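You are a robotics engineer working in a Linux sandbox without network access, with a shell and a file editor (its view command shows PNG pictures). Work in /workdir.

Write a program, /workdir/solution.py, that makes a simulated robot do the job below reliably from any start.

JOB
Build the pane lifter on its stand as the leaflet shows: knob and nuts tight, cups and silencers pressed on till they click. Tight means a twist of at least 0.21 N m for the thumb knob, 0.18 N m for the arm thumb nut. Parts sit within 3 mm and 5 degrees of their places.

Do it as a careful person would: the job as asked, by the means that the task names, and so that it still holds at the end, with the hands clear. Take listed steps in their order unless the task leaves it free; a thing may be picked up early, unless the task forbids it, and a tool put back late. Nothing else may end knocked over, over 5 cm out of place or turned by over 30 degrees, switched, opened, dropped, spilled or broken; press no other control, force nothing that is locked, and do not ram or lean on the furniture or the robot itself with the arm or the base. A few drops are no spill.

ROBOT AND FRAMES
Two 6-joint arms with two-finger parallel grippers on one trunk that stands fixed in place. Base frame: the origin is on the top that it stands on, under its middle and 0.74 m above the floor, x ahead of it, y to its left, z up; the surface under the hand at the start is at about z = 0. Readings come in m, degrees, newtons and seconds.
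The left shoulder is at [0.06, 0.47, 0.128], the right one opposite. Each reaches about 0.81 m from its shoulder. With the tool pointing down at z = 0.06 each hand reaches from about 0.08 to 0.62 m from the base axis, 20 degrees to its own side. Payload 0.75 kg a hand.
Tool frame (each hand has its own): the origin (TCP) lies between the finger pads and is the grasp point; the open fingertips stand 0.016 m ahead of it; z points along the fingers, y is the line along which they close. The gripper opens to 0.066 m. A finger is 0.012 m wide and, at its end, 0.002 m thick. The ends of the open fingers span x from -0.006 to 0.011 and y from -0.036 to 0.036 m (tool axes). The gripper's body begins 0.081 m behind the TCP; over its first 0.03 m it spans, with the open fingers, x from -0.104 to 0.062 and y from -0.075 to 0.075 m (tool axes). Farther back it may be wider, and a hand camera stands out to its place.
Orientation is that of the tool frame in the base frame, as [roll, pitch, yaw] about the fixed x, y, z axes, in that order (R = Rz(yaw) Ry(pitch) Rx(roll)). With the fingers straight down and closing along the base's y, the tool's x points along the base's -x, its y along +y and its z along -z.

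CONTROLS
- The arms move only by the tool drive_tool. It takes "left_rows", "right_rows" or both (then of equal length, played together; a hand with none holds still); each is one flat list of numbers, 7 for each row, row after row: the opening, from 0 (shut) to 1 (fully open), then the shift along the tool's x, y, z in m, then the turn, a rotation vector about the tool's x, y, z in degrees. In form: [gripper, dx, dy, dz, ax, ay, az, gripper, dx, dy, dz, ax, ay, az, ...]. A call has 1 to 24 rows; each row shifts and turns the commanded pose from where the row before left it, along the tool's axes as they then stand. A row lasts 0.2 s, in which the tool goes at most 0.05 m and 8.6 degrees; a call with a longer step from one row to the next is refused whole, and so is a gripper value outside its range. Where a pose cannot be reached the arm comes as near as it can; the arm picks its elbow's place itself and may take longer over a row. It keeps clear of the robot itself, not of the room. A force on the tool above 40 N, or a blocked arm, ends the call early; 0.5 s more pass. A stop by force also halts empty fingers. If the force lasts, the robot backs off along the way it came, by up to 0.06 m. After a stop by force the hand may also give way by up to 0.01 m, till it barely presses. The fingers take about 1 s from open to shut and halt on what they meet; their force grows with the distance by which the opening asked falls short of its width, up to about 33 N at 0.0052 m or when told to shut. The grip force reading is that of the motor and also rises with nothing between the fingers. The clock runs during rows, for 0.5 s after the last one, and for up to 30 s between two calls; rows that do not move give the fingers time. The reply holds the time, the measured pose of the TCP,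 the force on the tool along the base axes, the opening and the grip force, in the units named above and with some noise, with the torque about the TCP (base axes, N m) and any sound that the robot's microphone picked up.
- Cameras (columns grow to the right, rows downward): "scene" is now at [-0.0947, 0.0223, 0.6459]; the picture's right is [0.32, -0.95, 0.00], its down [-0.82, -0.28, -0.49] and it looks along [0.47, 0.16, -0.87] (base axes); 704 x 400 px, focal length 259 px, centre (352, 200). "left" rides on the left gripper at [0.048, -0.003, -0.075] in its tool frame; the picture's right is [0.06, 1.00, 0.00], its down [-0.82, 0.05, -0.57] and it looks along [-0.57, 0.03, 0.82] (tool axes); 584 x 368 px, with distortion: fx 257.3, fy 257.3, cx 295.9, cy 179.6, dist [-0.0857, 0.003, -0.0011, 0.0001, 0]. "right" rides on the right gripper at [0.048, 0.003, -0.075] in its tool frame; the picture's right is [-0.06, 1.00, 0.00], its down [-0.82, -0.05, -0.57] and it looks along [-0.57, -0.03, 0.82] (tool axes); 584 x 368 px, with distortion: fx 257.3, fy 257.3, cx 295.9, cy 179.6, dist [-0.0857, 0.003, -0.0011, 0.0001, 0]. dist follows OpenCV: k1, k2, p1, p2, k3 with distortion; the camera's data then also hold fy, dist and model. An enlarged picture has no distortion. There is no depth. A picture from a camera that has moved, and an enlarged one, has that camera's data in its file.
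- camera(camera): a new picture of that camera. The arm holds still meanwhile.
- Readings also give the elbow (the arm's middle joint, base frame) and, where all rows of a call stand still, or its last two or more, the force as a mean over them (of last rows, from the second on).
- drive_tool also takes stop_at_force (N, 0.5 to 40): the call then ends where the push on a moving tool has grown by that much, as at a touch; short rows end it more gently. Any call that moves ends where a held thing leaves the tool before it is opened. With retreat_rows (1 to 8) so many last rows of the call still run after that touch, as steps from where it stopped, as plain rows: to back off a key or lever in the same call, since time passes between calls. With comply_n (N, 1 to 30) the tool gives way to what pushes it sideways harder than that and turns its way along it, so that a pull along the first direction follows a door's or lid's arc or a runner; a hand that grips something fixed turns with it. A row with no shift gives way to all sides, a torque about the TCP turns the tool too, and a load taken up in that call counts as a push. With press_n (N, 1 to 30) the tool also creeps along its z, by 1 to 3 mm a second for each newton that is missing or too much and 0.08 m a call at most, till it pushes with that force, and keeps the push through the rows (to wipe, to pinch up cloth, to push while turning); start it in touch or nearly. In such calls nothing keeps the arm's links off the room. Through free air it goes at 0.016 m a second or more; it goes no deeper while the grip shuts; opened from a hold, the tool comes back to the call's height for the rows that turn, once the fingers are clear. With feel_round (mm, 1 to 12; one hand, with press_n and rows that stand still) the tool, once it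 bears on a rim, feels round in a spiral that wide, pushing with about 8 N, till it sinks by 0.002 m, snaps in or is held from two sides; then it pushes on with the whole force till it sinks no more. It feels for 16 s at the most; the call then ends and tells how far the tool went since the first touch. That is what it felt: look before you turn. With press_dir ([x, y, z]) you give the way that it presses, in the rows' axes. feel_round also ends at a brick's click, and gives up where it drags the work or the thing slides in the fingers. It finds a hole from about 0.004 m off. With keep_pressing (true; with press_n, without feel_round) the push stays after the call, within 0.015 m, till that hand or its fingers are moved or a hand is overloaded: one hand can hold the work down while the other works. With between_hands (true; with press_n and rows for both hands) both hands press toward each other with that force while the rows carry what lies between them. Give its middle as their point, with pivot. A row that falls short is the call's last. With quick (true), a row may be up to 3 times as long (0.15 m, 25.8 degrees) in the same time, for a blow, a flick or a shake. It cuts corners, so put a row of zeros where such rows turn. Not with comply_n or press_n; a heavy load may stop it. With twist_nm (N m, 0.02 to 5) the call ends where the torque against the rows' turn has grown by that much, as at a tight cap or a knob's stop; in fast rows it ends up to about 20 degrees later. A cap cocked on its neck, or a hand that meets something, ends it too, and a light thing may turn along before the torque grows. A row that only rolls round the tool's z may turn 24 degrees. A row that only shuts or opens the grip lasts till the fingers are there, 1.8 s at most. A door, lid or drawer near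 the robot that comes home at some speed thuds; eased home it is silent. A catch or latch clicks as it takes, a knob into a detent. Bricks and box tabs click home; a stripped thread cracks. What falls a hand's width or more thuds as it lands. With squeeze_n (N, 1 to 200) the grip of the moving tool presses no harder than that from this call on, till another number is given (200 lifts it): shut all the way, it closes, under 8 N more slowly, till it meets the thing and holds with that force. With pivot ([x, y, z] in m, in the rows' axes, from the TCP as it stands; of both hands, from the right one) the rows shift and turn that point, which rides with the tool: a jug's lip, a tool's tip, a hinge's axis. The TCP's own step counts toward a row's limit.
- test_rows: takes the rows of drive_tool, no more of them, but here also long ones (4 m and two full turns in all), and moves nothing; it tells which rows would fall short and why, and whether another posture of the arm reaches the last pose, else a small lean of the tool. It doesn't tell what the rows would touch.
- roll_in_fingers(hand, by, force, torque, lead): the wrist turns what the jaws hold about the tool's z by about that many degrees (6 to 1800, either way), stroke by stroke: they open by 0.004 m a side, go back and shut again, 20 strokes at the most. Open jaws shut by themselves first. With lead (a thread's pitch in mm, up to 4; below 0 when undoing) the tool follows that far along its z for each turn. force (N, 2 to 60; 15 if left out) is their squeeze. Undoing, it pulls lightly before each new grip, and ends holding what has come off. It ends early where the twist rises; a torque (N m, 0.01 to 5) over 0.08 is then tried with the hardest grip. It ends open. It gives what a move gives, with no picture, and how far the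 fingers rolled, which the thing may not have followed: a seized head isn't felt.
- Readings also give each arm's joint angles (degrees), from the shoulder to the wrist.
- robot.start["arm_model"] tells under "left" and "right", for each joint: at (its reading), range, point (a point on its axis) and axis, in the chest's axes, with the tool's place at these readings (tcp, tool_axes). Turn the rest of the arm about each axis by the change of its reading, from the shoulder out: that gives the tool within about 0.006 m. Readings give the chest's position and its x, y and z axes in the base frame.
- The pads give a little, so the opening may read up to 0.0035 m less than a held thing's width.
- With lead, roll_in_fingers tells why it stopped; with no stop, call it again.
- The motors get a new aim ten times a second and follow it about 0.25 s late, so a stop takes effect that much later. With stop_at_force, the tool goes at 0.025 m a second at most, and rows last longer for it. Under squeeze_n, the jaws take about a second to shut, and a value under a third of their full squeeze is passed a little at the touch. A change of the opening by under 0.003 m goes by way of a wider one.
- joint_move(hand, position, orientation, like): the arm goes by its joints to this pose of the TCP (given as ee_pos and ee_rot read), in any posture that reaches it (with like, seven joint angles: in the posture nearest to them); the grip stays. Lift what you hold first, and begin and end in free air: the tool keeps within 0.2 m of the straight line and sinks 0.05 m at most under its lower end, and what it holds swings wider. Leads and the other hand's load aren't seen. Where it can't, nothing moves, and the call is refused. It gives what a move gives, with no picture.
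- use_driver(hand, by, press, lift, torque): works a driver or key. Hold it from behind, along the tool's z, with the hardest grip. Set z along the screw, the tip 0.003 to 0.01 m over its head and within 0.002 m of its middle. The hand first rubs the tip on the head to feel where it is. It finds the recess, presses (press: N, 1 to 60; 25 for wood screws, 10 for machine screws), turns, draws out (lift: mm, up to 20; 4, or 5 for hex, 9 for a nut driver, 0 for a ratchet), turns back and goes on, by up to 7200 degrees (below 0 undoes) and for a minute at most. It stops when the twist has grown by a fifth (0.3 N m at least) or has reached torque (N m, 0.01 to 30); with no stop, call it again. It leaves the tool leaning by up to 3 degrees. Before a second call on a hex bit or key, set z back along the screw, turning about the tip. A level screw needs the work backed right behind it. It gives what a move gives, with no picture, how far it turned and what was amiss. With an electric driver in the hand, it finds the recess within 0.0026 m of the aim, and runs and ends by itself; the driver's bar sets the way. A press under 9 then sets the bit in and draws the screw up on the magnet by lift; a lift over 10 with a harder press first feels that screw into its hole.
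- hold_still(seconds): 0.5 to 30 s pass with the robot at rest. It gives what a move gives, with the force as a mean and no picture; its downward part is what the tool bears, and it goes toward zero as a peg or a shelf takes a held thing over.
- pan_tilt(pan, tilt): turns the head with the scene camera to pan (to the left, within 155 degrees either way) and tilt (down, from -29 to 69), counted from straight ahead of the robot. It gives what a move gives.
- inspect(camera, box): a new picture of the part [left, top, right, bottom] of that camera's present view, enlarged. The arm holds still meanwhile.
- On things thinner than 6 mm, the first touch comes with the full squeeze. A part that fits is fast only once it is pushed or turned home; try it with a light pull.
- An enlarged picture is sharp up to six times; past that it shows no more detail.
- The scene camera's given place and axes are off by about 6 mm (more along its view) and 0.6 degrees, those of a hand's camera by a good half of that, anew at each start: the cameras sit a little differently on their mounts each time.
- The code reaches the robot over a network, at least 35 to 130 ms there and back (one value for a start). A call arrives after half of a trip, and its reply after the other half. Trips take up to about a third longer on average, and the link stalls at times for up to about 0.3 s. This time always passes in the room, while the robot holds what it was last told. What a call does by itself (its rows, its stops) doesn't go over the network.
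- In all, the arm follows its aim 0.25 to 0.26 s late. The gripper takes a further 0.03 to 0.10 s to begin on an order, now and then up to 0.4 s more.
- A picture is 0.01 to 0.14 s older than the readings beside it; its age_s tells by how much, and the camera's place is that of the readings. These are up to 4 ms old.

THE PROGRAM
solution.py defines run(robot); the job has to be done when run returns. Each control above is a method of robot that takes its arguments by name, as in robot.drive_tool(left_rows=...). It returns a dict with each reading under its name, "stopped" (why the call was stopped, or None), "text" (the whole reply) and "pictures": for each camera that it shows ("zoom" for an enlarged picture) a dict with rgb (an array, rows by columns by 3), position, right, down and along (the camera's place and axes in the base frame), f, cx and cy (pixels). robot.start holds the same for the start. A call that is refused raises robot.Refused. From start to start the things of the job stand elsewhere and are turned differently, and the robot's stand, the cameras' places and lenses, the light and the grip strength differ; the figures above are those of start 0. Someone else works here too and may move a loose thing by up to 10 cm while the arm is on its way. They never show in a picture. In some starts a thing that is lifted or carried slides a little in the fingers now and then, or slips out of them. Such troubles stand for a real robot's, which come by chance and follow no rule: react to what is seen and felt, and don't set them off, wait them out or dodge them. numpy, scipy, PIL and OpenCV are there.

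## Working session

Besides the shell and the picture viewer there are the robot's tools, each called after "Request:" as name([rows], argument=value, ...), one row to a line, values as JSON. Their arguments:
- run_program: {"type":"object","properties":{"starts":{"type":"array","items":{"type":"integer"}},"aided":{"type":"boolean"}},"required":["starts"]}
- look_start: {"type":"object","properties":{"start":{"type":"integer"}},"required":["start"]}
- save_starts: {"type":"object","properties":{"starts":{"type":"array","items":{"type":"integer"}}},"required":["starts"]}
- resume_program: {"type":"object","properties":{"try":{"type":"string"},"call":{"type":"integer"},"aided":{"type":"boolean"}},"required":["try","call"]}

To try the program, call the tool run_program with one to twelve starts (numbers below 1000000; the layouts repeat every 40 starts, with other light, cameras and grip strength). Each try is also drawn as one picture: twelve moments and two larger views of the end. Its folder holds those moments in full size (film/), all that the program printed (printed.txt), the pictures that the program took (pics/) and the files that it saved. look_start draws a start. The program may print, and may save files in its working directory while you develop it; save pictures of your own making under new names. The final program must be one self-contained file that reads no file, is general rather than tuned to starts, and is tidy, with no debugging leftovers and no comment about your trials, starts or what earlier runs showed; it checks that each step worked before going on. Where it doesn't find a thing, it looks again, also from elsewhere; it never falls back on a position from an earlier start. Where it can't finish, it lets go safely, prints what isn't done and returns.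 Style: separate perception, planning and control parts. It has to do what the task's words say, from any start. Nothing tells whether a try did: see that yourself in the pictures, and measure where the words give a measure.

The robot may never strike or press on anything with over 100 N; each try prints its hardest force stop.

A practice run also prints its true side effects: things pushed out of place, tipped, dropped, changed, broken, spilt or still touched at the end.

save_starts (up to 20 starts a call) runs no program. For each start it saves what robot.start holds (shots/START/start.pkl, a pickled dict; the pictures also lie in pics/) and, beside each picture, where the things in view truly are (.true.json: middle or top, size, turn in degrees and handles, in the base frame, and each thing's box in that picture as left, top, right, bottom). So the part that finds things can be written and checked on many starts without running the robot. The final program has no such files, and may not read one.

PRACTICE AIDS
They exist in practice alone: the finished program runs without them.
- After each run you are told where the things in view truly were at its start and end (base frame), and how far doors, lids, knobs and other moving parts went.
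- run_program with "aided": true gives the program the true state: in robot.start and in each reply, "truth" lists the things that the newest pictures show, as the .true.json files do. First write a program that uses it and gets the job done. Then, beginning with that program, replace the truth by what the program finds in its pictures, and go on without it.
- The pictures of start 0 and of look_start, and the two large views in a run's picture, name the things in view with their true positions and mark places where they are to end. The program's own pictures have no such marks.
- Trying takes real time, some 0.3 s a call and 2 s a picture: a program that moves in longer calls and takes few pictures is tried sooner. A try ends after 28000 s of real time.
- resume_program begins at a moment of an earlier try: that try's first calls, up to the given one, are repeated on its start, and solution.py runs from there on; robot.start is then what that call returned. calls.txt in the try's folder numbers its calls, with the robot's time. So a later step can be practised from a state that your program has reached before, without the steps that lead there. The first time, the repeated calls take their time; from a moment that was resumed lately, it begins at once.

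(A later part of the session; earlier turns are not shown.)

```bash
cd /workdir; cat parts/d_world.py
```

```text
# ======================================================================================
# Perception: where everything is
# ======================================================================================

class Node:
    """A frame whose pose on its parent is roughly known. The unknowns are shifts and turns along the parent's axes."""

    size = 6

    def __init__(self, parent, local):
        self.parent, self.local = parent, local

    def pose(self):
        return self.local if self.parent is None else self.parent.pose() @ self.local

    def twists(self):
        """How the frame moves, in the base frame, with each of its unknowns."""
        return adjoint(self.pose()) @ adjoint(frame(axes=self.local[:3, :3].T))

    def spread(self, covariance):
        """The covariance of the unknowns for one that is given in the frame's own axes."""
        axes = adjoint(frame(axes=self.local[:3, :3]))
        return axes @ covariance @ axes.T

    def correct(self, step):
        self.local = frame(self.local[:3, 3] + step[:3], turn(step[3:]) @ self.local[:3, :3])


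class Joints(Node):
    """An arm's joints: each truly stands off its reading by an offset, and gives way under the arm's weight."""

    size = 12

    def __init__(self, parent, linkage, readings):
        super().__init__(parent, None)
        self.linkage, self.errors = linkage, np.zeros(12)
        self.set(readings)

    def set(self, readings):
        self.readings, self.load = readings, self.linkage.weight(readings)
        self.correct(0)

    def spread(self, covariance):
        return covariance

    def hidden(self, load):
        return self.errors[:6] + self.errors[6:] * load

    def correct(self, step):
        self.errors += step
        self.local, self.points, self.axes = self.linkage.chain(self.readings + self.hidden(self.load))

    def twists(self):
        twists = adjoint(self.parent.pose()) @ np.r_[np.cross(self.points, self.axes).T, self.axes.T]
        return np.c_[twists, twists * self.load]


class Body(Node):
    """A thing. Its state is loose, held, mounted, fixed or robot."""

    def __init__(self, kind, parent, local, state, rest="upright"):
        super().__init__(parent, local)
        self.kind, self.state, self.rest = kind, state, rest
        self.score = self.detail = 0.0      # how well it was recognised, and in how many pixels to the metre

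    def spread(self, covariance):
        """A round part's spin about its axis does not show, so it stays as it is."""
        free = np.r_[np.ones(5), not self.kind.is_round]
        return super().spread(covariance * np.outer(free, free))

    def middle(self):
        return apply(self.pose(), self.kind.middle)

    @property
    def grip(self):
        return self.kind.grip(self.rest)


class Estimate:
    """An extended Kalman filter over the unknowns of all nodes."""

    MODEL_ERROR = scatter(0.15, 0.15)

    def __init__(self):
        self.priors, self.spans, self.covariance = {}, {}, np.zeros((0, 0))

    def add(self, node, covariance):
        count = len(self.covariance)
        self.priors[node], self.spans[node] = covariance, slice(count, count + node.size)
        self.covariance = np.pad(self.covariance, (0, node.size))
        self.loosen(node, covariance)
        return node

    def remove(self, node):
        span, start = self.spans.pop(node), 0
        del self.priors[node]
        self.covariance = np.delete(np.delete(self.covariance, span, 0), span, 1)
        for other in self.spans:
            self.spans[other], start = slice(start, start + other.size), start + other.size

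    def loosen(self, node, covariance, keep=1.0):
        span = self.spans[node]
        self.covariance[span] *= keep
        self.covariance[:, span] *= keep
        self.covariance[span, span] += node.spread(covariance)

    def restart(self):
        """Keeps the present values, but with the first uncertainty."""
        for node, covariance in self.priors.items():
            self.loosen(node, covariance, keep=0.0)

    def expect(self, body, camera):
        """The body's pose as the camera should see it, its covariance, and its slopes by the unknowns."""
        slopes = np.zeros((6, len(self.covariance)))
        for node, sign in ((body, 1), (camera, -1)):
            while node is not None:
                slopes[:, self.spans[node]] += sign * node.twists()
                node = node.parent
        slopes = adjoint(inverse(body.pose())) @ slopes
        return inverse(camera.pose()) @ body.pose(), slopes @ self.covariance @ slopes.T + self.MODEL_ERROR, slopes

    def update(self, body, camera, match):
        expected, covariance, slopes = self.expect(body, camera)
        prior = np.linalg.inv(covariance)
        after = np.linalg.inv(prior + match.information)
        gain = self.covariance @ slopes.T @ prior
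        step = gain @ after @ (match.pull + match.information @ difference(expected, match.pose))
        goal = expected @ nudge(slopes @ step)
        for _ in range(2):
            for node, span in self.spans.items():
                node.correct(step[span])
            step = gain @ difference(inverse(camera.pose()) @ body.pose(), goal)
        self.covariance -= gain @ (covariance - after) @ gain.T
        self.covariance = (self.covariance + self.covariance.T) / 2


class Arm:
    """What is known of one arm. Joint angles are always those that the robot reads."""

    SWAY = scatter(0.35, 0.12)      # what the model of the joints leaves unexplained in any one posture

    def __init__(self, side, start, estimate):
        self.side, self.estimate = side, estimate
        self.linkage = Linkage(start["arm_model"][side], np.array(start["chest position"]))
        tool = self.read_pose(start)
        self.mount = inverse(tool) @ camera_pose(start["pictures"][side])
        self.width = start[side + "_gripper_width"]
        self.held = None
        self.pictured = self.linkage.inverse(tool)
        errors = np.diag(np.radians([1.2, 1.2, 1, 3.3, 2.2, 2.8, 0, 0.1, 0.1, 0.15, 0.3, 0]) ** 2)
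        self.base = estimate.add(Node(None, np.eye(4)), scatter(4, 0.3, self.linkage.shoulder))
        self.joints = estimate.add(Joints(self.base, self.linkage, self.pictured), errors)
        self.sway = estimate.add(Node(self.joints, np.eye(4)), self.SWAY)
        self.camera = estimate.add(Node(self.sway, self.mount), scatter(np.array([3, 3, 5]), 0.4))
        self.fingers = estimate.add(Node(self.sway, np.eye(4)), scatter(0.8, 0.2))

    def read_pose(self, reply):
        axes = Rotation.from_euler("xyz", reply[self.side + "_ee_rot"], degrees=True).as_matrix()
        return frame(reply[self.side + "_ee_pos"], axes)

    def take(self, reply):
        joints = self.linkage.from_readings(reply[self.side + "_joint angles"])
        self.joints.set(self.linkage.refined(joints, self.read_pose(reply)))
        self.width = reply[self.side + "_gripper_width"]

    def aim(self, given_pose):
        """Makes ready for a picture of the hand's camera."""
        joints = self.linkage.inverse(given_pose @ inverse(self.mount))
        if joints is not None and np.abs(joints - self.joints.readings).max() < 90 * DEGREE:
            self.joints.set(joints)
        keep = 0.95 * math.exp(-np.linalg.norm(self.joints.readings - self.pictured) / 0.6)
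        self.estimate.loosen(self.sway, (1 - keep ** 2) * self.SWAY, keep)
        self.sway.local = nudge(keep * difference(np.eye(4), self.sway.local))
        self.pictured = self.joints.readings

    @property
    def readings(self):
        return self.joints.readings

    def finger_shape(self):
        return finger_shape(round(self.width, 4))

    def tool(self, joints=None):
        """Where the fingers truly are, now or at other joint angles."""
        if joints is None:
            return self.fingers.pose()
        true = joints + self.joints.hidden(self.linkage.weight(joints))
        return self.base.local @ self.linkage.forward(true) @ self.sway.local @ self.fingers.local

    def joints_for(self, tool):
        """The joint angles that put the fingers at a pose, or None."""
        true = self.linkage.inverse(inverse(self.base.local) @ tool @ inverse(self.sway.local @ self.fingers.local))
        return None if true is None else wrap(true - self.joints.hidden(self.linkage.weight(true)))


class World:
    """The arms, the cameras and the things, as all pictures so far show them."""

    GOOD, VERY_GOOD = 0.5, 0.65      # the least share of a thing's edges that a picture has to show; more at first
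    ON_TABLE = ((60, 60, 0.1), (0.1, 0.1, 15))

    def __init__(self, start):
        self.estimate = Estimate()
        self.arms = {side: Arm(side, start, self.estimate) for side in ("left", "right")}
        self.head = self.estimate.add(Node(None, np.eye(4)), scatter(0.5, 0.05))
        self.scene = self.estimate.add(Node(self.head, np.eye(4)), scatter(np.array([6, 6, 10]), 0.7))
        self.bodies, self.history = [], []
        self.origin = self.add(Body(POLE, None, np.eye(4), "robot"), np.zeros((6, 6)))
        for arm in self.arms.values():
            self.add(Body(ARM_BASE, None, flat(*arm.linkage.shoulder[:2]), "robot"), np.zeros((6, 6)))
        self.anchor()

    def anchor(self):
        """Takes in that, however a hand is turned, its fingers lie within some millimetres of where they are read."""
        information = np.diag([1, 1, 1, 0, 0, 0]) / (7 * MM) ** 2
        for arm in self.arms.values():
            readings, side = arm.readings, np.sign(arm.linkage.shoulder[1])
            for x, y in ((0.2, 0.2), (0.45, 0.35), (0.3, 0.0)):
                pose = frame((x, y * side, 0.05), downward(0))
                arm.joints.set(arm.linkage.inverse(pose))
                self.estimate.update(arm.fingers, self.origin, Match(pose, information))
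            arm.joints.set(readings)

    def add(self, body, covariance):
        self.bodies.append(body)
        return self.estimate.add(body, covariance)

    def forget(self, body):
        for child in [other for other in self.bodies if other.parent is body]:
            self.forget(child)
        for arm in self.arms.values():
            arm.held = None if arm.held is body else arm.held
        self.bodies.remove(body)
        self.estimate.remove(body)

    def move(self, body, parent, local, state, covariance):
        """Puts a body on another parent; what was known of its place no longer counts."""
        body.parent, body.local, body.state = parent, local, state
        self.estimate.loosen(body, covariance, keep=0.0)
        for arm in self.arms.values():
            arm.held = body if parent is arm.fingers else None if arm.held is body else arm.held

    def unsettle(self, body):
        """Allows that a loose thing has been pushed a little, or lies askew."""
        self.estimate.loosen(body, scatter(4, 7, body.kind.middle))
        body.detail = 0.0

    def turn_over(self, body):
        """Takes in that what was held to be the top of a loose part is its bottom."""
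        poses = [body.local @ turned(np.eye(4), turn(math.pi * axis), body.kind.middle) for axis in np.eye(3)[:2]]
        body.rest, body.local = body.kind.resting(poses)

    def let_slide(self, body, spread):
        """Allows that a held part has slid and swung a little between the fingers."""
        swing = 1 if body.kind.is_round else 3
        self.estimate.loosen(body, spread ** 2 * body.grip.scatter((1.5, 0.1, 1.5), (0.3, swing, 0.1)))

    def refind(self, view, arm):
        """Seeks a held part afar if it does not fit well where it was. A round part's tilt hardly shows, so its old
        pose is kept unless the new one fits much better."""
        body, camera = arm.held, self.aim(view.given_pose, arm)
        matcher = Matcher(view, body.kind.shape, self.screens(arm, [body]))
        near = matcher.fit(*self.estimate.expect(body, camera)[:2])
        quality = near.quality if near else 0
        if quality > 0.85:
            return
        to_camera, point = inverse(camera.pose()) @ arm.tool(), apply(body.local, body.grip.point)
        covariance = body.grip.scatter((4, 0.3, 3), (0.8, 4, 0.4))
        slides = [0] if body.kind.is_round else [0, -16 * MM, 16 * MM]
        poses = [to_camera @ turned(shifted(body.local, body.local[:3, 0] * slide), about_y(swing * DEGREE), point)
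                 for slide in slides for swing in range(-36, 37, 9)]
        for kept in (5, 2, 1):
            fits = filter(None, (matcher.fit(pose, covariance) for pose in poses))
            matches = sorted(fits, key=lambda match: -match.quality)
            poses, best = [match.pose for match in matches[:kept]], next(iter(matches), None)
        lead = 0.08 + 0.35 * (1 - quality) if body.kind.is_round else 0.04
        if best and best.quality > max(quality + lead, self.VERY_GOOD):
            self.move(body, arm.fingers, inverse(to_camera) @ best.pose, "held", covariance / 4)

    def things(self, kind=None, state=None):
        return [body for body in self.bodies if kind in (None, body.kind) and state in (None, body.state)]

    def is_complete(self):
        return all(len(self.things(kind)) >= kind.count for kind in KINDS)

    def within_reach(self, point):
        spans = [np.linalg.norm(point[:2] - arm.linkage.shoulder[:2]) for arm in self.arms.values()]
        return min(spans) < 0.74 and point[0] > -0.2

    def aim(self, given_pose, arm):
        """The camera node for a picture of an arm's camera, or of the scene camera."""
        if arm is not None:
            arm.aim(given_pose)
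            return arm.camera
        self.head.local = given_pose
        self.estimate.loosen(self.head, self.estimate.priors[self.head], keep=0.0)
        return self.scene

    def screens(self, arm, without=()):
        """What may hide anything from the camera of an arm, or from the scene camera, as (shape, pose, margin)."""
        to_camera = inverse((arm.camera if arm else self.scene).pose())
        screens = [(arm.finger_shape(), to_camera @ arm.tool(), 0.8 * MM)] if arm else []
        return screens + [(body.kind.shape, to_camera @ body.pose(), 1.0 * MM if body.state == "held" else -0.4 * MM)
                          for body in self.bodies if body not in without]

    def observe(self, view, arm=None):
        """Corrects the estimate by a picture. Returns the match of each body that it shows."""
        camera = self.aim(view.given_pose, arm)
        found = {}
        if arm and arm.held is None and arm.width > 25 * MM:
            match = self.match_fingers(view, arm)
            if match and match.quality > 0.6:
                self.estimate.update(arm.fingers, camera, match)
                found[arm.fingers] = match
        if arm and self.history is not None:
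            self.lock_on(view, arm)
        for body in self.in_sight(view, arm, camera):
            matcher = Matcher(view, body.kind.shape, self.screens(arm, [body]))
            expected, covariance, _ = self.estimate.expect(body, camera)
            match = matcher.fit(expected, covariance)
            if self.is_shown(matcher, body, match):
                found[body] = match if arm else match.bearing()
                self.estimate.update(body, camera, found[body])
            elif body.state == "loose" and self.is_gone(matcher, body.kind, match, expected, covariance):
                self.forget(body)
        if self.history is not None:
            self.history.append((view.given_pose, arm, arm and arm.readings, found))
        return found

    def match_fingers(self, view, arm):
        """Fits the fingers' outline, which their cut-outs resemble: from several distances while that is unsure."""
        matcher = Matcher(view, arm.finger_shape())
        expected, covariance, _ = self.estimate.expect(arm.fingers, arm.camera)
        count = int(math.sqrt(np.trace(covariance[:3, :3])) / (1.5 * MM))
        fits = (matcher.fit(shifted(expected, UP * step * 4 * MM), covariance) for step in range(-count, count + 1))
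        return max(filter(None, fits), key=lambda match: match.quality + matcher.contrast(match.pose), default=None)

    def lock_on(self, view, arm):
        """Lays all things on a picture at once, for as long as the hand's camera is known only roughly."""
        bodies = self.in_sight(view, arm, arm.camera)
        if len(bodies) < 2:
            return
        group = Group([(body.kind.shape, inverse(bodies[0].pose()) @ body.pose()) for body in bodies])
        matcher = Matcher(view, group, self.screens(arm, bodies))
        match = matcher.fit(*self.estimate.expect(bodies[0], arm.camera)[:2])
        if match and match.quality > 0.3:
            self.estimate.update(bodies[0], arm.camera, Match(match.pose, np.linalg.inv(scatter(3, 1))))

    def in_sight(self, view, arm, camera):
        """The bodies that are worth a fit, those that fill most of the picture first."""
        to_camera, sizes = inverse(camera.pose()), {}
        for body in self.bodies:
            points = apply(to_camera @ body.pose(), body.kind.core)
            size = body.kind.radius * view.focal / np.linalg.norm(points.mean(0)) * view.contains(points).mean()
            if body.state == "held":
                size = 1000 * (arm is not None and body is arm.held)
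            if body.state != "robot" and body.kind is not LEAFLET and size > 7:
                sizes[body] = size
        return sorted(sizes, key=lambda body: -sizes[body])

    def is_shown(self, matcher, body, match):
        """Whether a match holds. The fewer edges it has found, the more of the body's colour has to show,
        unless that is metal on its side, which mirrors the table."""
        if match is None or match.quality < (self.GOOD if self.history is None else self.VERY_GOOD):
            return False
        if body.state == "held" or body.kind.shade == METAL and body.rest in ("lying", "edge"):
            return True
        share = matcher.share(matcher.view.colours[body.kind.colour], match.pose, body.kind.core)
        return share is None or share > min(4 * (0.75 - match.quality), 0.4)

    def is_gone(self, matcher, kind, match, expected, covariance):
        """Whether the picture plainly shows bare table where a thing should be."""
        large = kind.radius * matcher.view.focal > 11 * np.linalg.norm(expected[:3, 3])
        known = np.trace(covariance[:2, :2]) < (kind.radius / 2) ** 2
        bare = (matcher.share(matcher.view.table, expected, kind.core) or 0) > 0.8
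        return large and known and bare and match is not None and match.quality < 0.3

    def discover(self, view, arm=None, kinds=KINDS):
        """Adds the things that an observed picture newly shows, and names anew the small ones that it shows better."""
        camera = arm.camera if arm else self.scene

        def detail(point):
            return view.focal / np.linalg.norm(point - camera.pose()[:3, 3])

        def is_closer(body):
            return (body.kind.is_round or body.rest != "upright") and detail(body.middle()) > 1.25 * body.detail

        def prevails(body, sighting):
            is_outdated = is_closer(body) and (sighting.kind is body.kind or sighting.score > Finder.SURE)
            return body.detail > 1.15 * detail(sighting.middle()) or body.score > sighting.score and not is_outdated

        doubtful = [body for body in self.things(state="loose") if body.score < Finder.SURE or is_closer(body)]
        complete = [kind for kind in KINDS if 0 < kind.count <= len(set(self.things(kind)) - set(doubtful))]
        finder = Finder(view, camera.pose(), self.screens(arm, doubtful), complete)
        kinds = [kind for kind in kinds if kind.count or not self.things(kind)]
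        for sighting in finder.find_leaflet() if kinds == [LEAFLET] else finder.find(kinds, self.within_reach):
            kind, body = sighting.kind, None
            rivals = [other for other in doubtful if other in self.bodies and sighting.covers(other)]
            is_unlikely = sighting.score < Finder.SURE and 0 < kind.count <= len(set(self.things(kind)) - set(rivals))
            if any(is_unlikely or prevails(other, sighting) for other in rivals):
                continue
            for other in rivals:
                if sighting.shows(other):
                    body = other
                else:
                    self.forget(other)
            if body is None:
                body = Body(kind, None, sighting.pose, "loose" if kind.count else "fixed", sighting.rest)
                self.add(body, table_scatter(kind.rests[body.rest], *self.ON_TABLE))
                match = sighting.match if arm else sighting.match.bearing()
                self.estimate.update(body, camera, match)
                if self.history is not None:
                    self.history[-1][3][body] = match
            body.score, body.detail = sighting.score, detail(sighting.middle())

    def trace(self, tracer, view, arm=None):
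        """Corrects the estimate by a picture and hands that on to a Tracer."""
        self.observe(view, arm)
        alike = [kind.shape for kind in KINDS if kind.colour == tracer.kind.colour] + [LEAFLET.shape]
        tracer.add(view, (arm.camera if arm else self.scene).pose(), self.screens(arm), alike)

    def add_traced(self, kind, pose):
        """Adds a part that need not lie flat, so that no single picture can name it better."""
        rest, pose = kind.resting([pose, pose @ flat(0, 0, 0, math.pi)])
        for other in filter(Sighting(kind, rest, pose, Finder.SURE).covers, self.things(state="loose")):
            self.forget(other)
        body = self.add(Body(kind, None, pose, "loose", rest), scatter(2, 3, kind.middle))
        body.score, body.detail = Finder.SURE, math.inf

    def settle(self):
        """Goes through the first pictures again, now that the arms' large errors are known."""
        for _ in range(2):
            self.estimate.restart()
            self.anchor()
            for given_pose, arm, readings, found in self.history:
                if arm:
                    arm.joints.set(readings)
                camera = self.aim(given_pose, arm)
                for body, match in found.items():
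                    if body in self.estimate.spans:
                        self.estimate.update(body, camera, match)
        self.history = None
```

```bash
cd /workdir; cat dev/hook.py; cat dev/w7.py; cat dev/st.py; sed -n 1,110p parts/b_models.py
```

```text
import os, sys, time, pickle, traceback
np.set_printoptions(precision=1, suppress=True, linewidth=250)
_LOG = None; _N = [0, 0]; _JOB = [None]
def _say(*a):
    _LOG.write(f"{_N[1]:.0f}s c{_N[0]} " + " ".join(str(x) for x in a) + "\n"); _LOG.flush()
_DROP = [None]; _TRUE = {}; _START = int(os.getcwd().split('start')[-1]); _RNG = np.random.default_rng(_START)
def _inject(s, k):
    a = _DROP[0]; _DROP[0] = None; key = a.side + '_rows'; rows = np.reshape(k[key], (-1, 7)); n = int(_RNG.integers(0, len(rows) - 2))
    total = len(rows); rows = rows[:n + 3].copy(); rows[n:, 0] = min(1, (a.width + 0.02) / 0.066)
    _say('INJECT', a.held.kind.name, 'row', n, 'of', total); _COUNT[0] += 1
    s.robot.drive_tool(**{key: rows.ravel().tolist()})
    r = dict(s.robot.drive_tool(**{key: [0.] * 7})); _N[0] += 1; r['stopped'] = 'the held thing left the tool'; s.last = r
    return r
_COUNT = [0]
class _Dumper(pickle.Pickler):
    def persistent_id(s, o):
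        if isinstance(o, Kind): return ('kind', o.name)
        if isinstance(o, type) and globals().get(o.__name__) is o: return ('class', o.__name__)
def _dump():
    J = _JOB[0]; os.makedirs('st', exist_ok=True)
    with open(f'st/{_N[0]:04d}.pkl', 'wb') as f: _Dumper(f).dump(J.planner)
class _Proxy:
    def __init__(s, robot): s.robot = robot; s.start = robot.start; s.Refused = robot.Refused
    def __getattr__(s, name):
        def call(**k):
            _N[0] += 1
            if _DROP[0] is not None and name == 'drive_tool' and _DROP[0].held and len(k.get(_DROP[0].side + '_rows', ())) > 35: return _inject(s, k)
            r = getattr(s.robot, name)(**k)
            _N[1] = r.get('time', _N[1]); s.last = r
            pickle.dump((_N[0], name, k, {a: b for a, b in r.items() if a != 'pictures'}), _CALLS); _CALLS.flush()
            if r.get('heard'): _say('HEARD', r['heard'])
            if r.get('stopped'): _say('STOP', r['stopped'])
            return r
        return call
def _overlay(W, v, arm, found):
    im = v.rgb.copy(); cam = arm.camera if arm else W.scene; C = inverse(cam.pose())
    for b in W.in_sight(v, arm, cam)[:8]:
        u = Matcher(v, b.kind.shape, W.screens(arm, [b])).samples(C @ b.pose(), 5)[1]
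        for x in u: im[int(x[1] + .5), int(x[0] + .5)] = (255, 0, 255) if b in found else (0, 255, 255)
    return im
def _wrap(cls, name, before=None, after=None):
    f = getattr(cls, name)
    def g(self, *a, **k):
        if before: before(self, *a, **k)
        r = f(self, *a, **k)
        if after: after(self, r, *a, **k)
        return r
    setattr(cls, name, g)
def _short(b): return b.kind.name.split()[-1][:3] + {'loose': '', 'held': '*', 'mounted': '^'}.get(b.state, '') if isinstance(b, Body) else 'F'
def _held(arm):
    b = arm.held
    return f"held {apply(b.local, b.grip.point) * 1000} {np.degrees(wrap(math.atan2(b.local[0, 2], b.local[2, 2]) - math.pi)):.1f} rx{np.degrees(b.local[1, 2]):.1f} w{arm.width * 1000:.1f}" if b else ''
def _obs(W, found, v, arm=None):
    _say(' look', arm.side[0] if arm else 's', ' '.join(f"{_short(b)}{m.quality:.2f}" for b, m in list(found.items())[:7]), _held(arm) if arm else '')
    cv2.imwrite(f'ov/{_N[0]:04d}.jpg', _overlay(W, v, arm, found)[..., ::-1], [cv2.IMWRITE_JPEG_QUALITY, 92])
def _mis(place, body):
    a, h, t = place.misfit(body); return f"aside {a * 1000:.1f} h {h * 1000:.1f} ang {np.degrees(t):.1f}"
_wrap(World, 'observe', after=_obs)
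_wrap(World, 'add', after=lambda W, r, b, c: _LOG and b.state != 'robot' and _say(' add', b.kind.name, b.rest, b.middle()[:2] * 1000))
_wrap(World, 'forget', before=lambda W, b: _say(' forget', b.kind.name, b.state, b.middle() * 1000))
_wrap(Job, 'pick', before=lambda J, g: _say('PICK', g.body.kind.name, g.body.rest, g.arm.side, g.body.middle() * 1000, 'lean %.0f' % np.degrees(math.acos(np.clip(-(g.body.pose() @ g.local)[2, 2], -1, 1))), '' if g.way is UP else g.way, 'cpu %.0f' % time.process_time()))
_wrap(Planner, 'way_out', after=lambda P, r, g: r is not None and len(r) > 1 and _say(' SIDESTEP', r[1] * 1000))
_wrap(Job, 'put_down', before=lambda J, a, d: _say('PUT', d.rest, 'spill' * d.spills, d.pose[:2, 3] * 1000, 'lean %.0f' % np.degrees(math.acos(np.clip(-(d.pose @ inverse(a.held.local))[2, 2], -1, 1)))))
_wrap(Job, 'mount', before=lambda J, a, d: _say('MOUNT', d.place.name, a.side, d.pose[:3, 3] * 1000))
def _vec(a, p): return (a.tool()[:3, :3].T @ ((a.held.pose() - p.seat())[:3, 3] * (1, 1, 0)))[:2] * 1000
def _at(a, d): return '%s v %s' % (_mis(d.place, a.held), _vec(a, d.place)) if d.place else ''
_wrap(Job, 'lower', after=lambda J, r, a, d, s, e, g: _say(' lower %.1f -> %.1f:' % (s * 1000, e * 1000), ' '.join(_STEPS[-9:]), _at(a, d), 'F', _JOB[1].last[a.side + '_ft_force']), before=lambda *a: _STEPS.clear())
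_wrap(Job, 'enter', after=lambda J, r, a, d, *x: _say(' entered', d.place.kind.name, _at(a, d), 'st %.3f' % a.linkage.stretch(a.linkage.forward(a.readings))))
def _rub(H, r, radius):
    a = H.arm
    _say(' rub %.1f' % (radius * 1000), 'd', difference(_RUB[0], a.tool())[:3] * 1000, 'F', _JOB[1].last[a.side + '_ft_force'])
_RUB = [None]
_wrap(Hand, 'rub', before=lambda H, r: _RUB.__setitem__(0, H.arm.tool()), after=_rub)
_wrap(Job, 'press', after=lambda J, r, a, d: _say(' pressed', _mis(d.place, a.held)))
_wrap(Job, 'tighten', after=lambda J, r, h, p: _say(' tighten', r, ' '.join(_TW)), before=lambda *a: _TW.clear())
_wrap(Job, 'regrip', after=lambda J, r, a, p: _say(' regrip w%.1f' % (a.width * 1000), apply(inverse(a.tool()), apply(p.seat(), p.kind.grip().point)) * 1000))
_wrap(Job, 'confirm', after=lambda J, r, a, p: _say('DONE', p.name, _mis(p, p.body)))
_wrap(Job, 'mend', before=lambda J, p: _say('MEND', p.name, _mis(p, p.body)))
_STEPS = []; _TW = []
_wrap(Hand, 'step', after=lambda H, r, *a, **k: _STEPS.append('%.1f/%.1f' % (np.hypot(*r[:2]) * 1000, -r[2] * 1000)))
_wrap(Hand, 'reach', before=lambda *a, **k: _STEPS.clear(), after=lambda H, r, *a, **k: _say(' reach', ' '.join(_STEPS)))
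_wrap(Hand, 'roll', after=lambda H, r, *a, **k: _TW.append('%.0f:%.2f' % (np.degrees(H.arm.readings[5]), H.twist())))
_wrap(Job, '__init__', after=lambda J, r, robot: _JOB.__setitem__(0, J))
_RF = ['']
_wrap(World, 'refind', before=lambda W, v, a: _RF.__setitem__(0, _held(a)), after=lambda W, r, v, a: _held(a) != _RF[0] and _say(' refind', _RF[0], '->', _held(a)))
_print = print
def print(*a):
    _dump()
    _say('##', *a)
    if _START < 80 or 'Setback' not in str(a[0]): _print(f'{_N[1]:.0f}s c{_N[0]}', *(str(x)[:110] if 'Traceback' not in str(x) else x for x in a))
_run = run
def run(robot):
    global _LOG, _CALLS
    _CALLS = open('calls.pkl', 'wb'); pickle.dump((0, 'start', {}, {a: b for a, b in robot.start.items() if a != 'pictures'}), _CALLS)
    os.makedirs('ov', exist_ok=True); _LOG = open('log.txt', 'w'); _JOB.append(_Proxy(robot))
    try: _run(_JOB[1])
    except Exception: print(traceback.format_exc()[-900:])
    import resource; _print('cpu %.0f mem %.0f' % (time.process_time(), resource.getrusage(0).ru_maxrss / 1000))

def _tidy(J):
    W = J.world
    for i in range(12):
        arm = J.holder()
        if arm: J.attempt(J.bring, arm, J.deliveries >= 2); continue
        lost = [k for k in KINDS if len(W.things(k)) < min(k.count, _HAVE[k])]
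        if lost:
            _dump(); _say('SEARCH', [k.name for k in lost])
            if not J.scout.search(lambda: all(len(W.things(k)) >= min(k.count, _HAVE[k]) for k in KINDS)):
                for k in KINDS: _HAVE[k] = len(W.things(k))
                return 'LOST'
        odd = [b for b in W.things(state='loose') if b.rest != 'upright' and b not in _GIVEN]
        if not odd: return 'ok %d' % i
        if i == 11: _GIVEN.extend(odd)
        J.attempt(J.fetch, J.first_place(odd[0].kind), odd[:1])
    return 'STUCK'
_HAVE = {}; _GIVEN = []
def _drop_test(J):
    J.scout.search(lambda: J.world.things(STAND)); J.stand.body = J.world.things(STAND)[0]
    J.scout.calibrate(J.stand.body); J.scout.search(J.world.is_complete); W = J.world
    for k in KINDS: _HAVE[k] = len(W.things(k))
    def mount(arm, d):
        body = arm.held; _say('WOULD MOUNT', d.place.name)
        J.scout.go(arm, J.aim(arm, d, d.place.entries[0] + 30 * MM)); _say(' load', J.check_load(arm)); J.bring(arm, True)
    J.mount = mount; out = []
    kinds = [BEAM, EJECTOR, CROSS_ARM, CROSS_ARM, KNOB, NUT, SILENCER, SLEEVE, CUP, CUP, NUT]
    for i in _RNG.permutation(len(kinds)):
        kind = kinds[i]; bodies = [b for b in W.things(kind, 'loose') if b not in _GIVEN]
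        if not bodies or _N[0] > 900: continue
        J.attempt(J.fetch, J.first_place(kind), [bodies[_RNG.integers(len(bodies))]])
        if not J.holder(): continue
        c0 = _N[0]; _DROP[0] = J.holder(); J.attempt(J.bring, J.holder(), False); _DROP[0] = None
        out.append('%s c%d %s' % (kind.name.split()[-1], c0, _tidy(J))); _say('RESULT', out[-1])
    _print('; '.join(out))
if 80 <= _START < 120: Job.work = _drop_test; Job.finish = lambda J: J.attempt(J.scout.park)
_lett = View.lettering; _SWAP = [160 <= _START < 200 and _START % 2]
def _lettering(V, kind, pose):
    r = _lett(V, kind, pose); _say(' LABEL %.2f %.2f' % tuple(r), 'swapped' * int(_SWAP[0]))
    if _SWAP[0] and max(r) > max(0.45, min(r) + 0.15): _SWAP[0] = 0; return r[::-1]
    return r
View.lettering = _lettering
if 120 <= _START < 200:
    _ODDS, _MOST, _DO = ({CROSS_ARM: 0.85}, 3, (BEAM, EJECTOR, KNOB, CROSS_ARM)) if _START < 160 else ({EJECTOR: 1}, 2, (BEAM, EJECTOR, SILENCER))
    _wrap(Job, 'bring', before=lambda J, a, aside: _DROP.__setitem__(0, a if J.deliveries == 0 and a.held.rest == 'upright' and _COUNT[0] < _MOST and _RNG.random() < _ODDS.get(a.held.kind, 0) else None))
    _wrap(Job, 'pick', before=lambda J, g: _DROP.__setitem__(0, None))
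    _fill = Job.fill; Job.ACTIONS = 20
    Job.fill = lambda J, p: _fill(J, p) if p.kind in _DO and p.name != 'right silencer' else setattr(p, 'is_done', True)
from rp import *
import time
run='048_start225'; Q=dict(pics(run))
for ns in ([352,380,383,389,404,410,420],[352,380,383,420],[352,347,410,389]):
    P=load(run,345); W=P.world; T=Tracer(CROSS_ARM, np.array([.36,.05,0])); t0=time.time()
    for n in ns:
        p=raw(Q[n]); a=setarm(W,Q[n],p)
        if n==347: a.width=.012
        W.trace(T,View(p),a); c=T.cloud(); print(n, T.votes.max(), None if c is None else (len(c), c.mean(0)*1000), '%.1f'%(time.time()-t0))
    f=T.fit; res=[]
    def fit(p):
        r=f(p); res.append(sum(r[0])); return r
    T.fit=fit; pose=T.find(); print(np.array(res), '%.1f'%(time.time()-t0))
    if pose is not None:
        print(np.array(f(pose)[0])*100)
        W.add_traced(CROSS_ARM,pose); b=W.bodies[-1]; print(b.rest, apply(b.pose(),(0,0,.025))*1000, np.degrees(heading(b.pose())), np.degrees(np.arcsin(b.pose()[2,:3])))
        if len(ns)>5:
            D(open(f'/workdir/runs/{run}/st/0400.pkl', 'wb')).dump(P); ts=[]
            for m,c in T.shots[:7]:
                im=m.view.rgb.copy()
                for x in m.samples(c@pose,3)[1]: im[int(x[1]+.5),int(x[0]+.5)]=(0,255,255)
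                ts.append(im[:368,:584,::-1] if im.shape[1]>=584 and im.shape[0]>=368 else cv2.resize(im,(584,368))[...,::-1])
            del ts[3]; cv2.imwrite('/tmp/a.png',np.vstack([np.hstack(ts[:3]),np.hstack(ts[3:6])]))
import pickle, sys, os
sys.path.insert(0, '/workdir/dev')
import prog
from prog import *
np.set_printoptions(precision=1, suppress=True, linewidth=200)
class U(pickle.Unpickler):
    def persistent_load(s, pid):
        if pid[0] == 'kind':
            return next(v for v in vars(prog).values() if isinstance(v, Kind) and v.name == pid[1])
        return getattr(prog, pid[1])
def load(run, n):
    with open(f'/workdir/runs/{run}/st/{n:04d}.pkl', 'rb') as f: return U(f).load()
def show(P):
    for b in P.world.bodies:
        if b.state != 'robot': print(b.kind.name, b.state, b.rest, b.middle() * 1000, 'yaw %.0f' % np.degrees(heading(b.pose())), 'score %.2f' % b.score)
def plan(P, path='/tmp/m.png', extra=()):
    im = np.full((900, 1300, 3), 255, np.uint8)
    for b in P.world.bodies:
        pts = apply(b.pose(), b.kind.skin)
        col = (0, 0, 255) if b.kind is CROSS_ARM else (255, 0, 0) if b.kind is EJECTOR else (0, 160, 160) if b.kind is SLEEVE else (0, 0, 0) if b.kind is CUP else (130, 130, 130)
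        for x, y, z in pts: cv2.circle(im, (int(650 - y * 1000), int(800 - x * 1000)), 1, col, -1)
    for pts in extra:
        for x, y, z in pts: cv2.circle(im, (int(650 - y * 1000), int(800 - x * 1000)), 1, (0, 200, 0), -1)
    cv2.imwrite(path, im)
def calls(run):
    out = []
    with open(f'/workdir/runs/{run}/calls.pkl', 'rb') as f:
        while True:
            try: out.append(pickle.load(f))
            except EOFError: return out
import json, glob
def pic_of(run, n):
    """The picture taken by call n."""
    C = calls(run); r = next(c for c in C if c[0] == n)
    idx = sum(1 for c in C if c[1] in ('camera', 'inspect') and c[0] <= n)
    cam = r[2]['camera'] if r[1] == 'camera' else 'zoom'
    fs = sorted(glob.glob(f'/workdir/runs/{run}/pics/*.png'))
    return fs, idx, cam
def raw(f):
    c = json.load(open(f[:-4] + '.json')); c = {k: (np.array(v) if isinstance(v, list) else v) for k, v in c.items()}
    c['rgb'] = cv2.imread(f)[..., ::-1].copy(); return c
def views(run):
    fs = sorted(glob.glob(f'/workdir/runs/{run}/pics/*.png'), key=lambda f: int(os.path.basename(f).split('_')[0]))[3:]
    ns = [c[0] for c in calls(run) if c[1] in ('camera', 'inspect')]
    assert len(fs) == len(ns), (len(fs), len(ns))
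    return dict(zip(ns, fs))
# ======================================================================================
# Models of the parts, the furniture and the gripper (mm, z up from the underside)
# ======================================================================================

@dataclass
class Grip:
    """How the fingers hold a part: they close along the y axis of a frame on it."""

    pose: np.ndarray
    bite: float                      # how far the fingertips go past that frame
    width: float                     # what the opening reads then
    opening: float                   # how wide they open to pass the part
    pad: float                       # where along the tool's x the pads hold it
    spill: tuple = None              # a rest, and a pose from which the part falls into it when it is let go

    @property
    def point(self):
        return self.pose[:3, 3]

    def scatter(self, shift, spin):
        """The covariance of a part that may shift (mm) and turn (degrees) along the grip's axes."""
        return adjoint(self.pose) @ scatter(np.array(shift), np.array(spin)) @ adjoint(self.pose).T


@dataclass(eq=False)
class Kind:
    name: str
    shape: Shape
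    colour: str
    painted: int                     # so many of the shape's first solids have that colour
    shade: tuple = (-9.0, 9.0)       # range of its brightness, as a logarithm of the table's
    count: int = 0                   # so many belong to the lifter
    is_round: bool = False
    weight: float = 0.0              # in newtons, where it matters
    label: str = ""                  # the lettering on its long sides, where only that tells its top from its bottom

    def __post_init__(self):
        self.rests, self.grips = {"upright": np.eye(4)}, {}
        self.middle = np.mean([solid.middle for solid in self.shape.solids[:self.painted]], axis=0)
        self.radius = np.linalg.norm(self.shape.corners - self.middle, axis=1).max()
        self.span = 2 * self.shape.corners[:, 1].max()
        self.skin = self.shape.skin(5 * MM if self.count else max(6 * MM, self.radius / 11))
        inside = np.vstack([solid.middle + 0.6 * (solid.skin(self.radius / 3) - solid.middle)
                            for solid in self.shape.solids[:self.painted]])
        self.core = inside[::len(inside) // 60 + 1]

    def on_table(self, degrees, endwise=False):
        """The pose in which it touches the table at the origin, tipped over by an angle."""
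        pose = frame(axes=turn(np.radians((0, degrees, 0) if self.is_round or endwise else (degrees, 0, 0))))
        foot = apply(pose, self.middle) * (1, 1, 0) + UP * apply(pose, self.shape.corners)[:, 2].min()
        return shifted(pose, -foot)

    def may_rest(self, **angles):
        self.rests.update({name: self.on_table(degrees, name == "edge") for name, degrees in angles.items()})
        return self

    def held(self, rest, height, bite, width, pad=3.5, spill=None):
        """Adds the grip for a rest, at a height above the table. The upright one serves for rests that have none."""
        opening = round(self.span if rest == "upright" else width * MM, 3) + FINGER_GAP
        pose = inverse(self.rests[rest]) @ frame(UP * height * MM)
        spill = spill and (spill[0], self.on_table(spill[1]))
        self.grips[rest] = Grip(pose, bite * MM, width * MM, opening, pad * MM, spill)
        return self

    def resting(self, poses):
        """Of poses that look alike, the one that comes nearest to a rest, as (rest, pose)."""
        ways = [(rest, pose) for rest in self.rests for pose in poses]
        return max(ways, key=lambda way: self.rests[way[0]][2, :3] @ way[1][2, :3])

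    def grip(self, rest="upright"):
        return self.grips.get(rest, self.grips["upright"])


def stand_shape():
    shape = Shape().box(-59.8, 59.8, -74.8, 74.8, 0, 6.9)
    shape.outline([(-54, -40.6, 6.9), (-39.3, -40.6, 6.9), (-39.3, 40.6, 6.9), (-54, 40.6, 6.9)])
    shape.cone(0, 0, 6.9, 34, 20, rims=(0, 0), sides=0).cone(0, 0, 34, 49.4, 34)
    shape.cone(0, 0, 49.4, 95.5, 3.6, rims=(0, 0))
    for side in (-1, 1):
        shape.cone(0, 22 * side, 49.4, 64, 2.4, rims=(0, 0))
        for end in (-1, 1):
            shape.ring(47.4 * end, 62.5 * side, 8.3, 4.8).ring(47.4 * end, 62.5 * side, 8.3, 2)
    return shape


def beam_shape():
    shape = Shape().box(-117.8, 117.8, -16, 16, 0, 11.7).ring(0, 0, 11.7, 4.45)
    for end in (-1, 1):
        shape.ring(22 * end, 0, 11.7, 2.9).cone(STUD * end, 0, 11.7, 36, 2.7, rims=(0, 4), sides=3)
        for near, far in ((78, 84.5), (111.4, 117.8)):
            shape.box(near * end, far * end, -16, 16, 11.7, 15.3, foot=False)
    return shape


def ejector_shape():
    shape = Shape().box(-52.9, 52.9, -15.9, 15.9, 0, 22)
    for x, radius in ((0, 4.4), (22.1, 2.95), (-22.1, 2.95), (PORT, 4.17), (-PORT, 4.17)):
        shape.ring(x, 0, 22, radius).ring(x, 0, 0, radius)
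    return shape


def cross_arm_shape():
    shape = Shape().box(-72.9, 72.9, -12, 12, 0, 11.5).ring(0, 0, 11.5, 3.3, weight=3)
    for end in (-1, 1):
        shape.cone(POST * end, 0, 11.5, 14.8, 8.9, sides=0).cone(POST * end, 0, 14.8, 50, 3.85, rims=(0, 1))
    return shape


def thumb_shape(radius, height, hub, neck, bore):
    shape = Shape().cone(0, 0, neck, height, radius).cone(0, 0, 0, neck, hub, rims=(1, 0))
```

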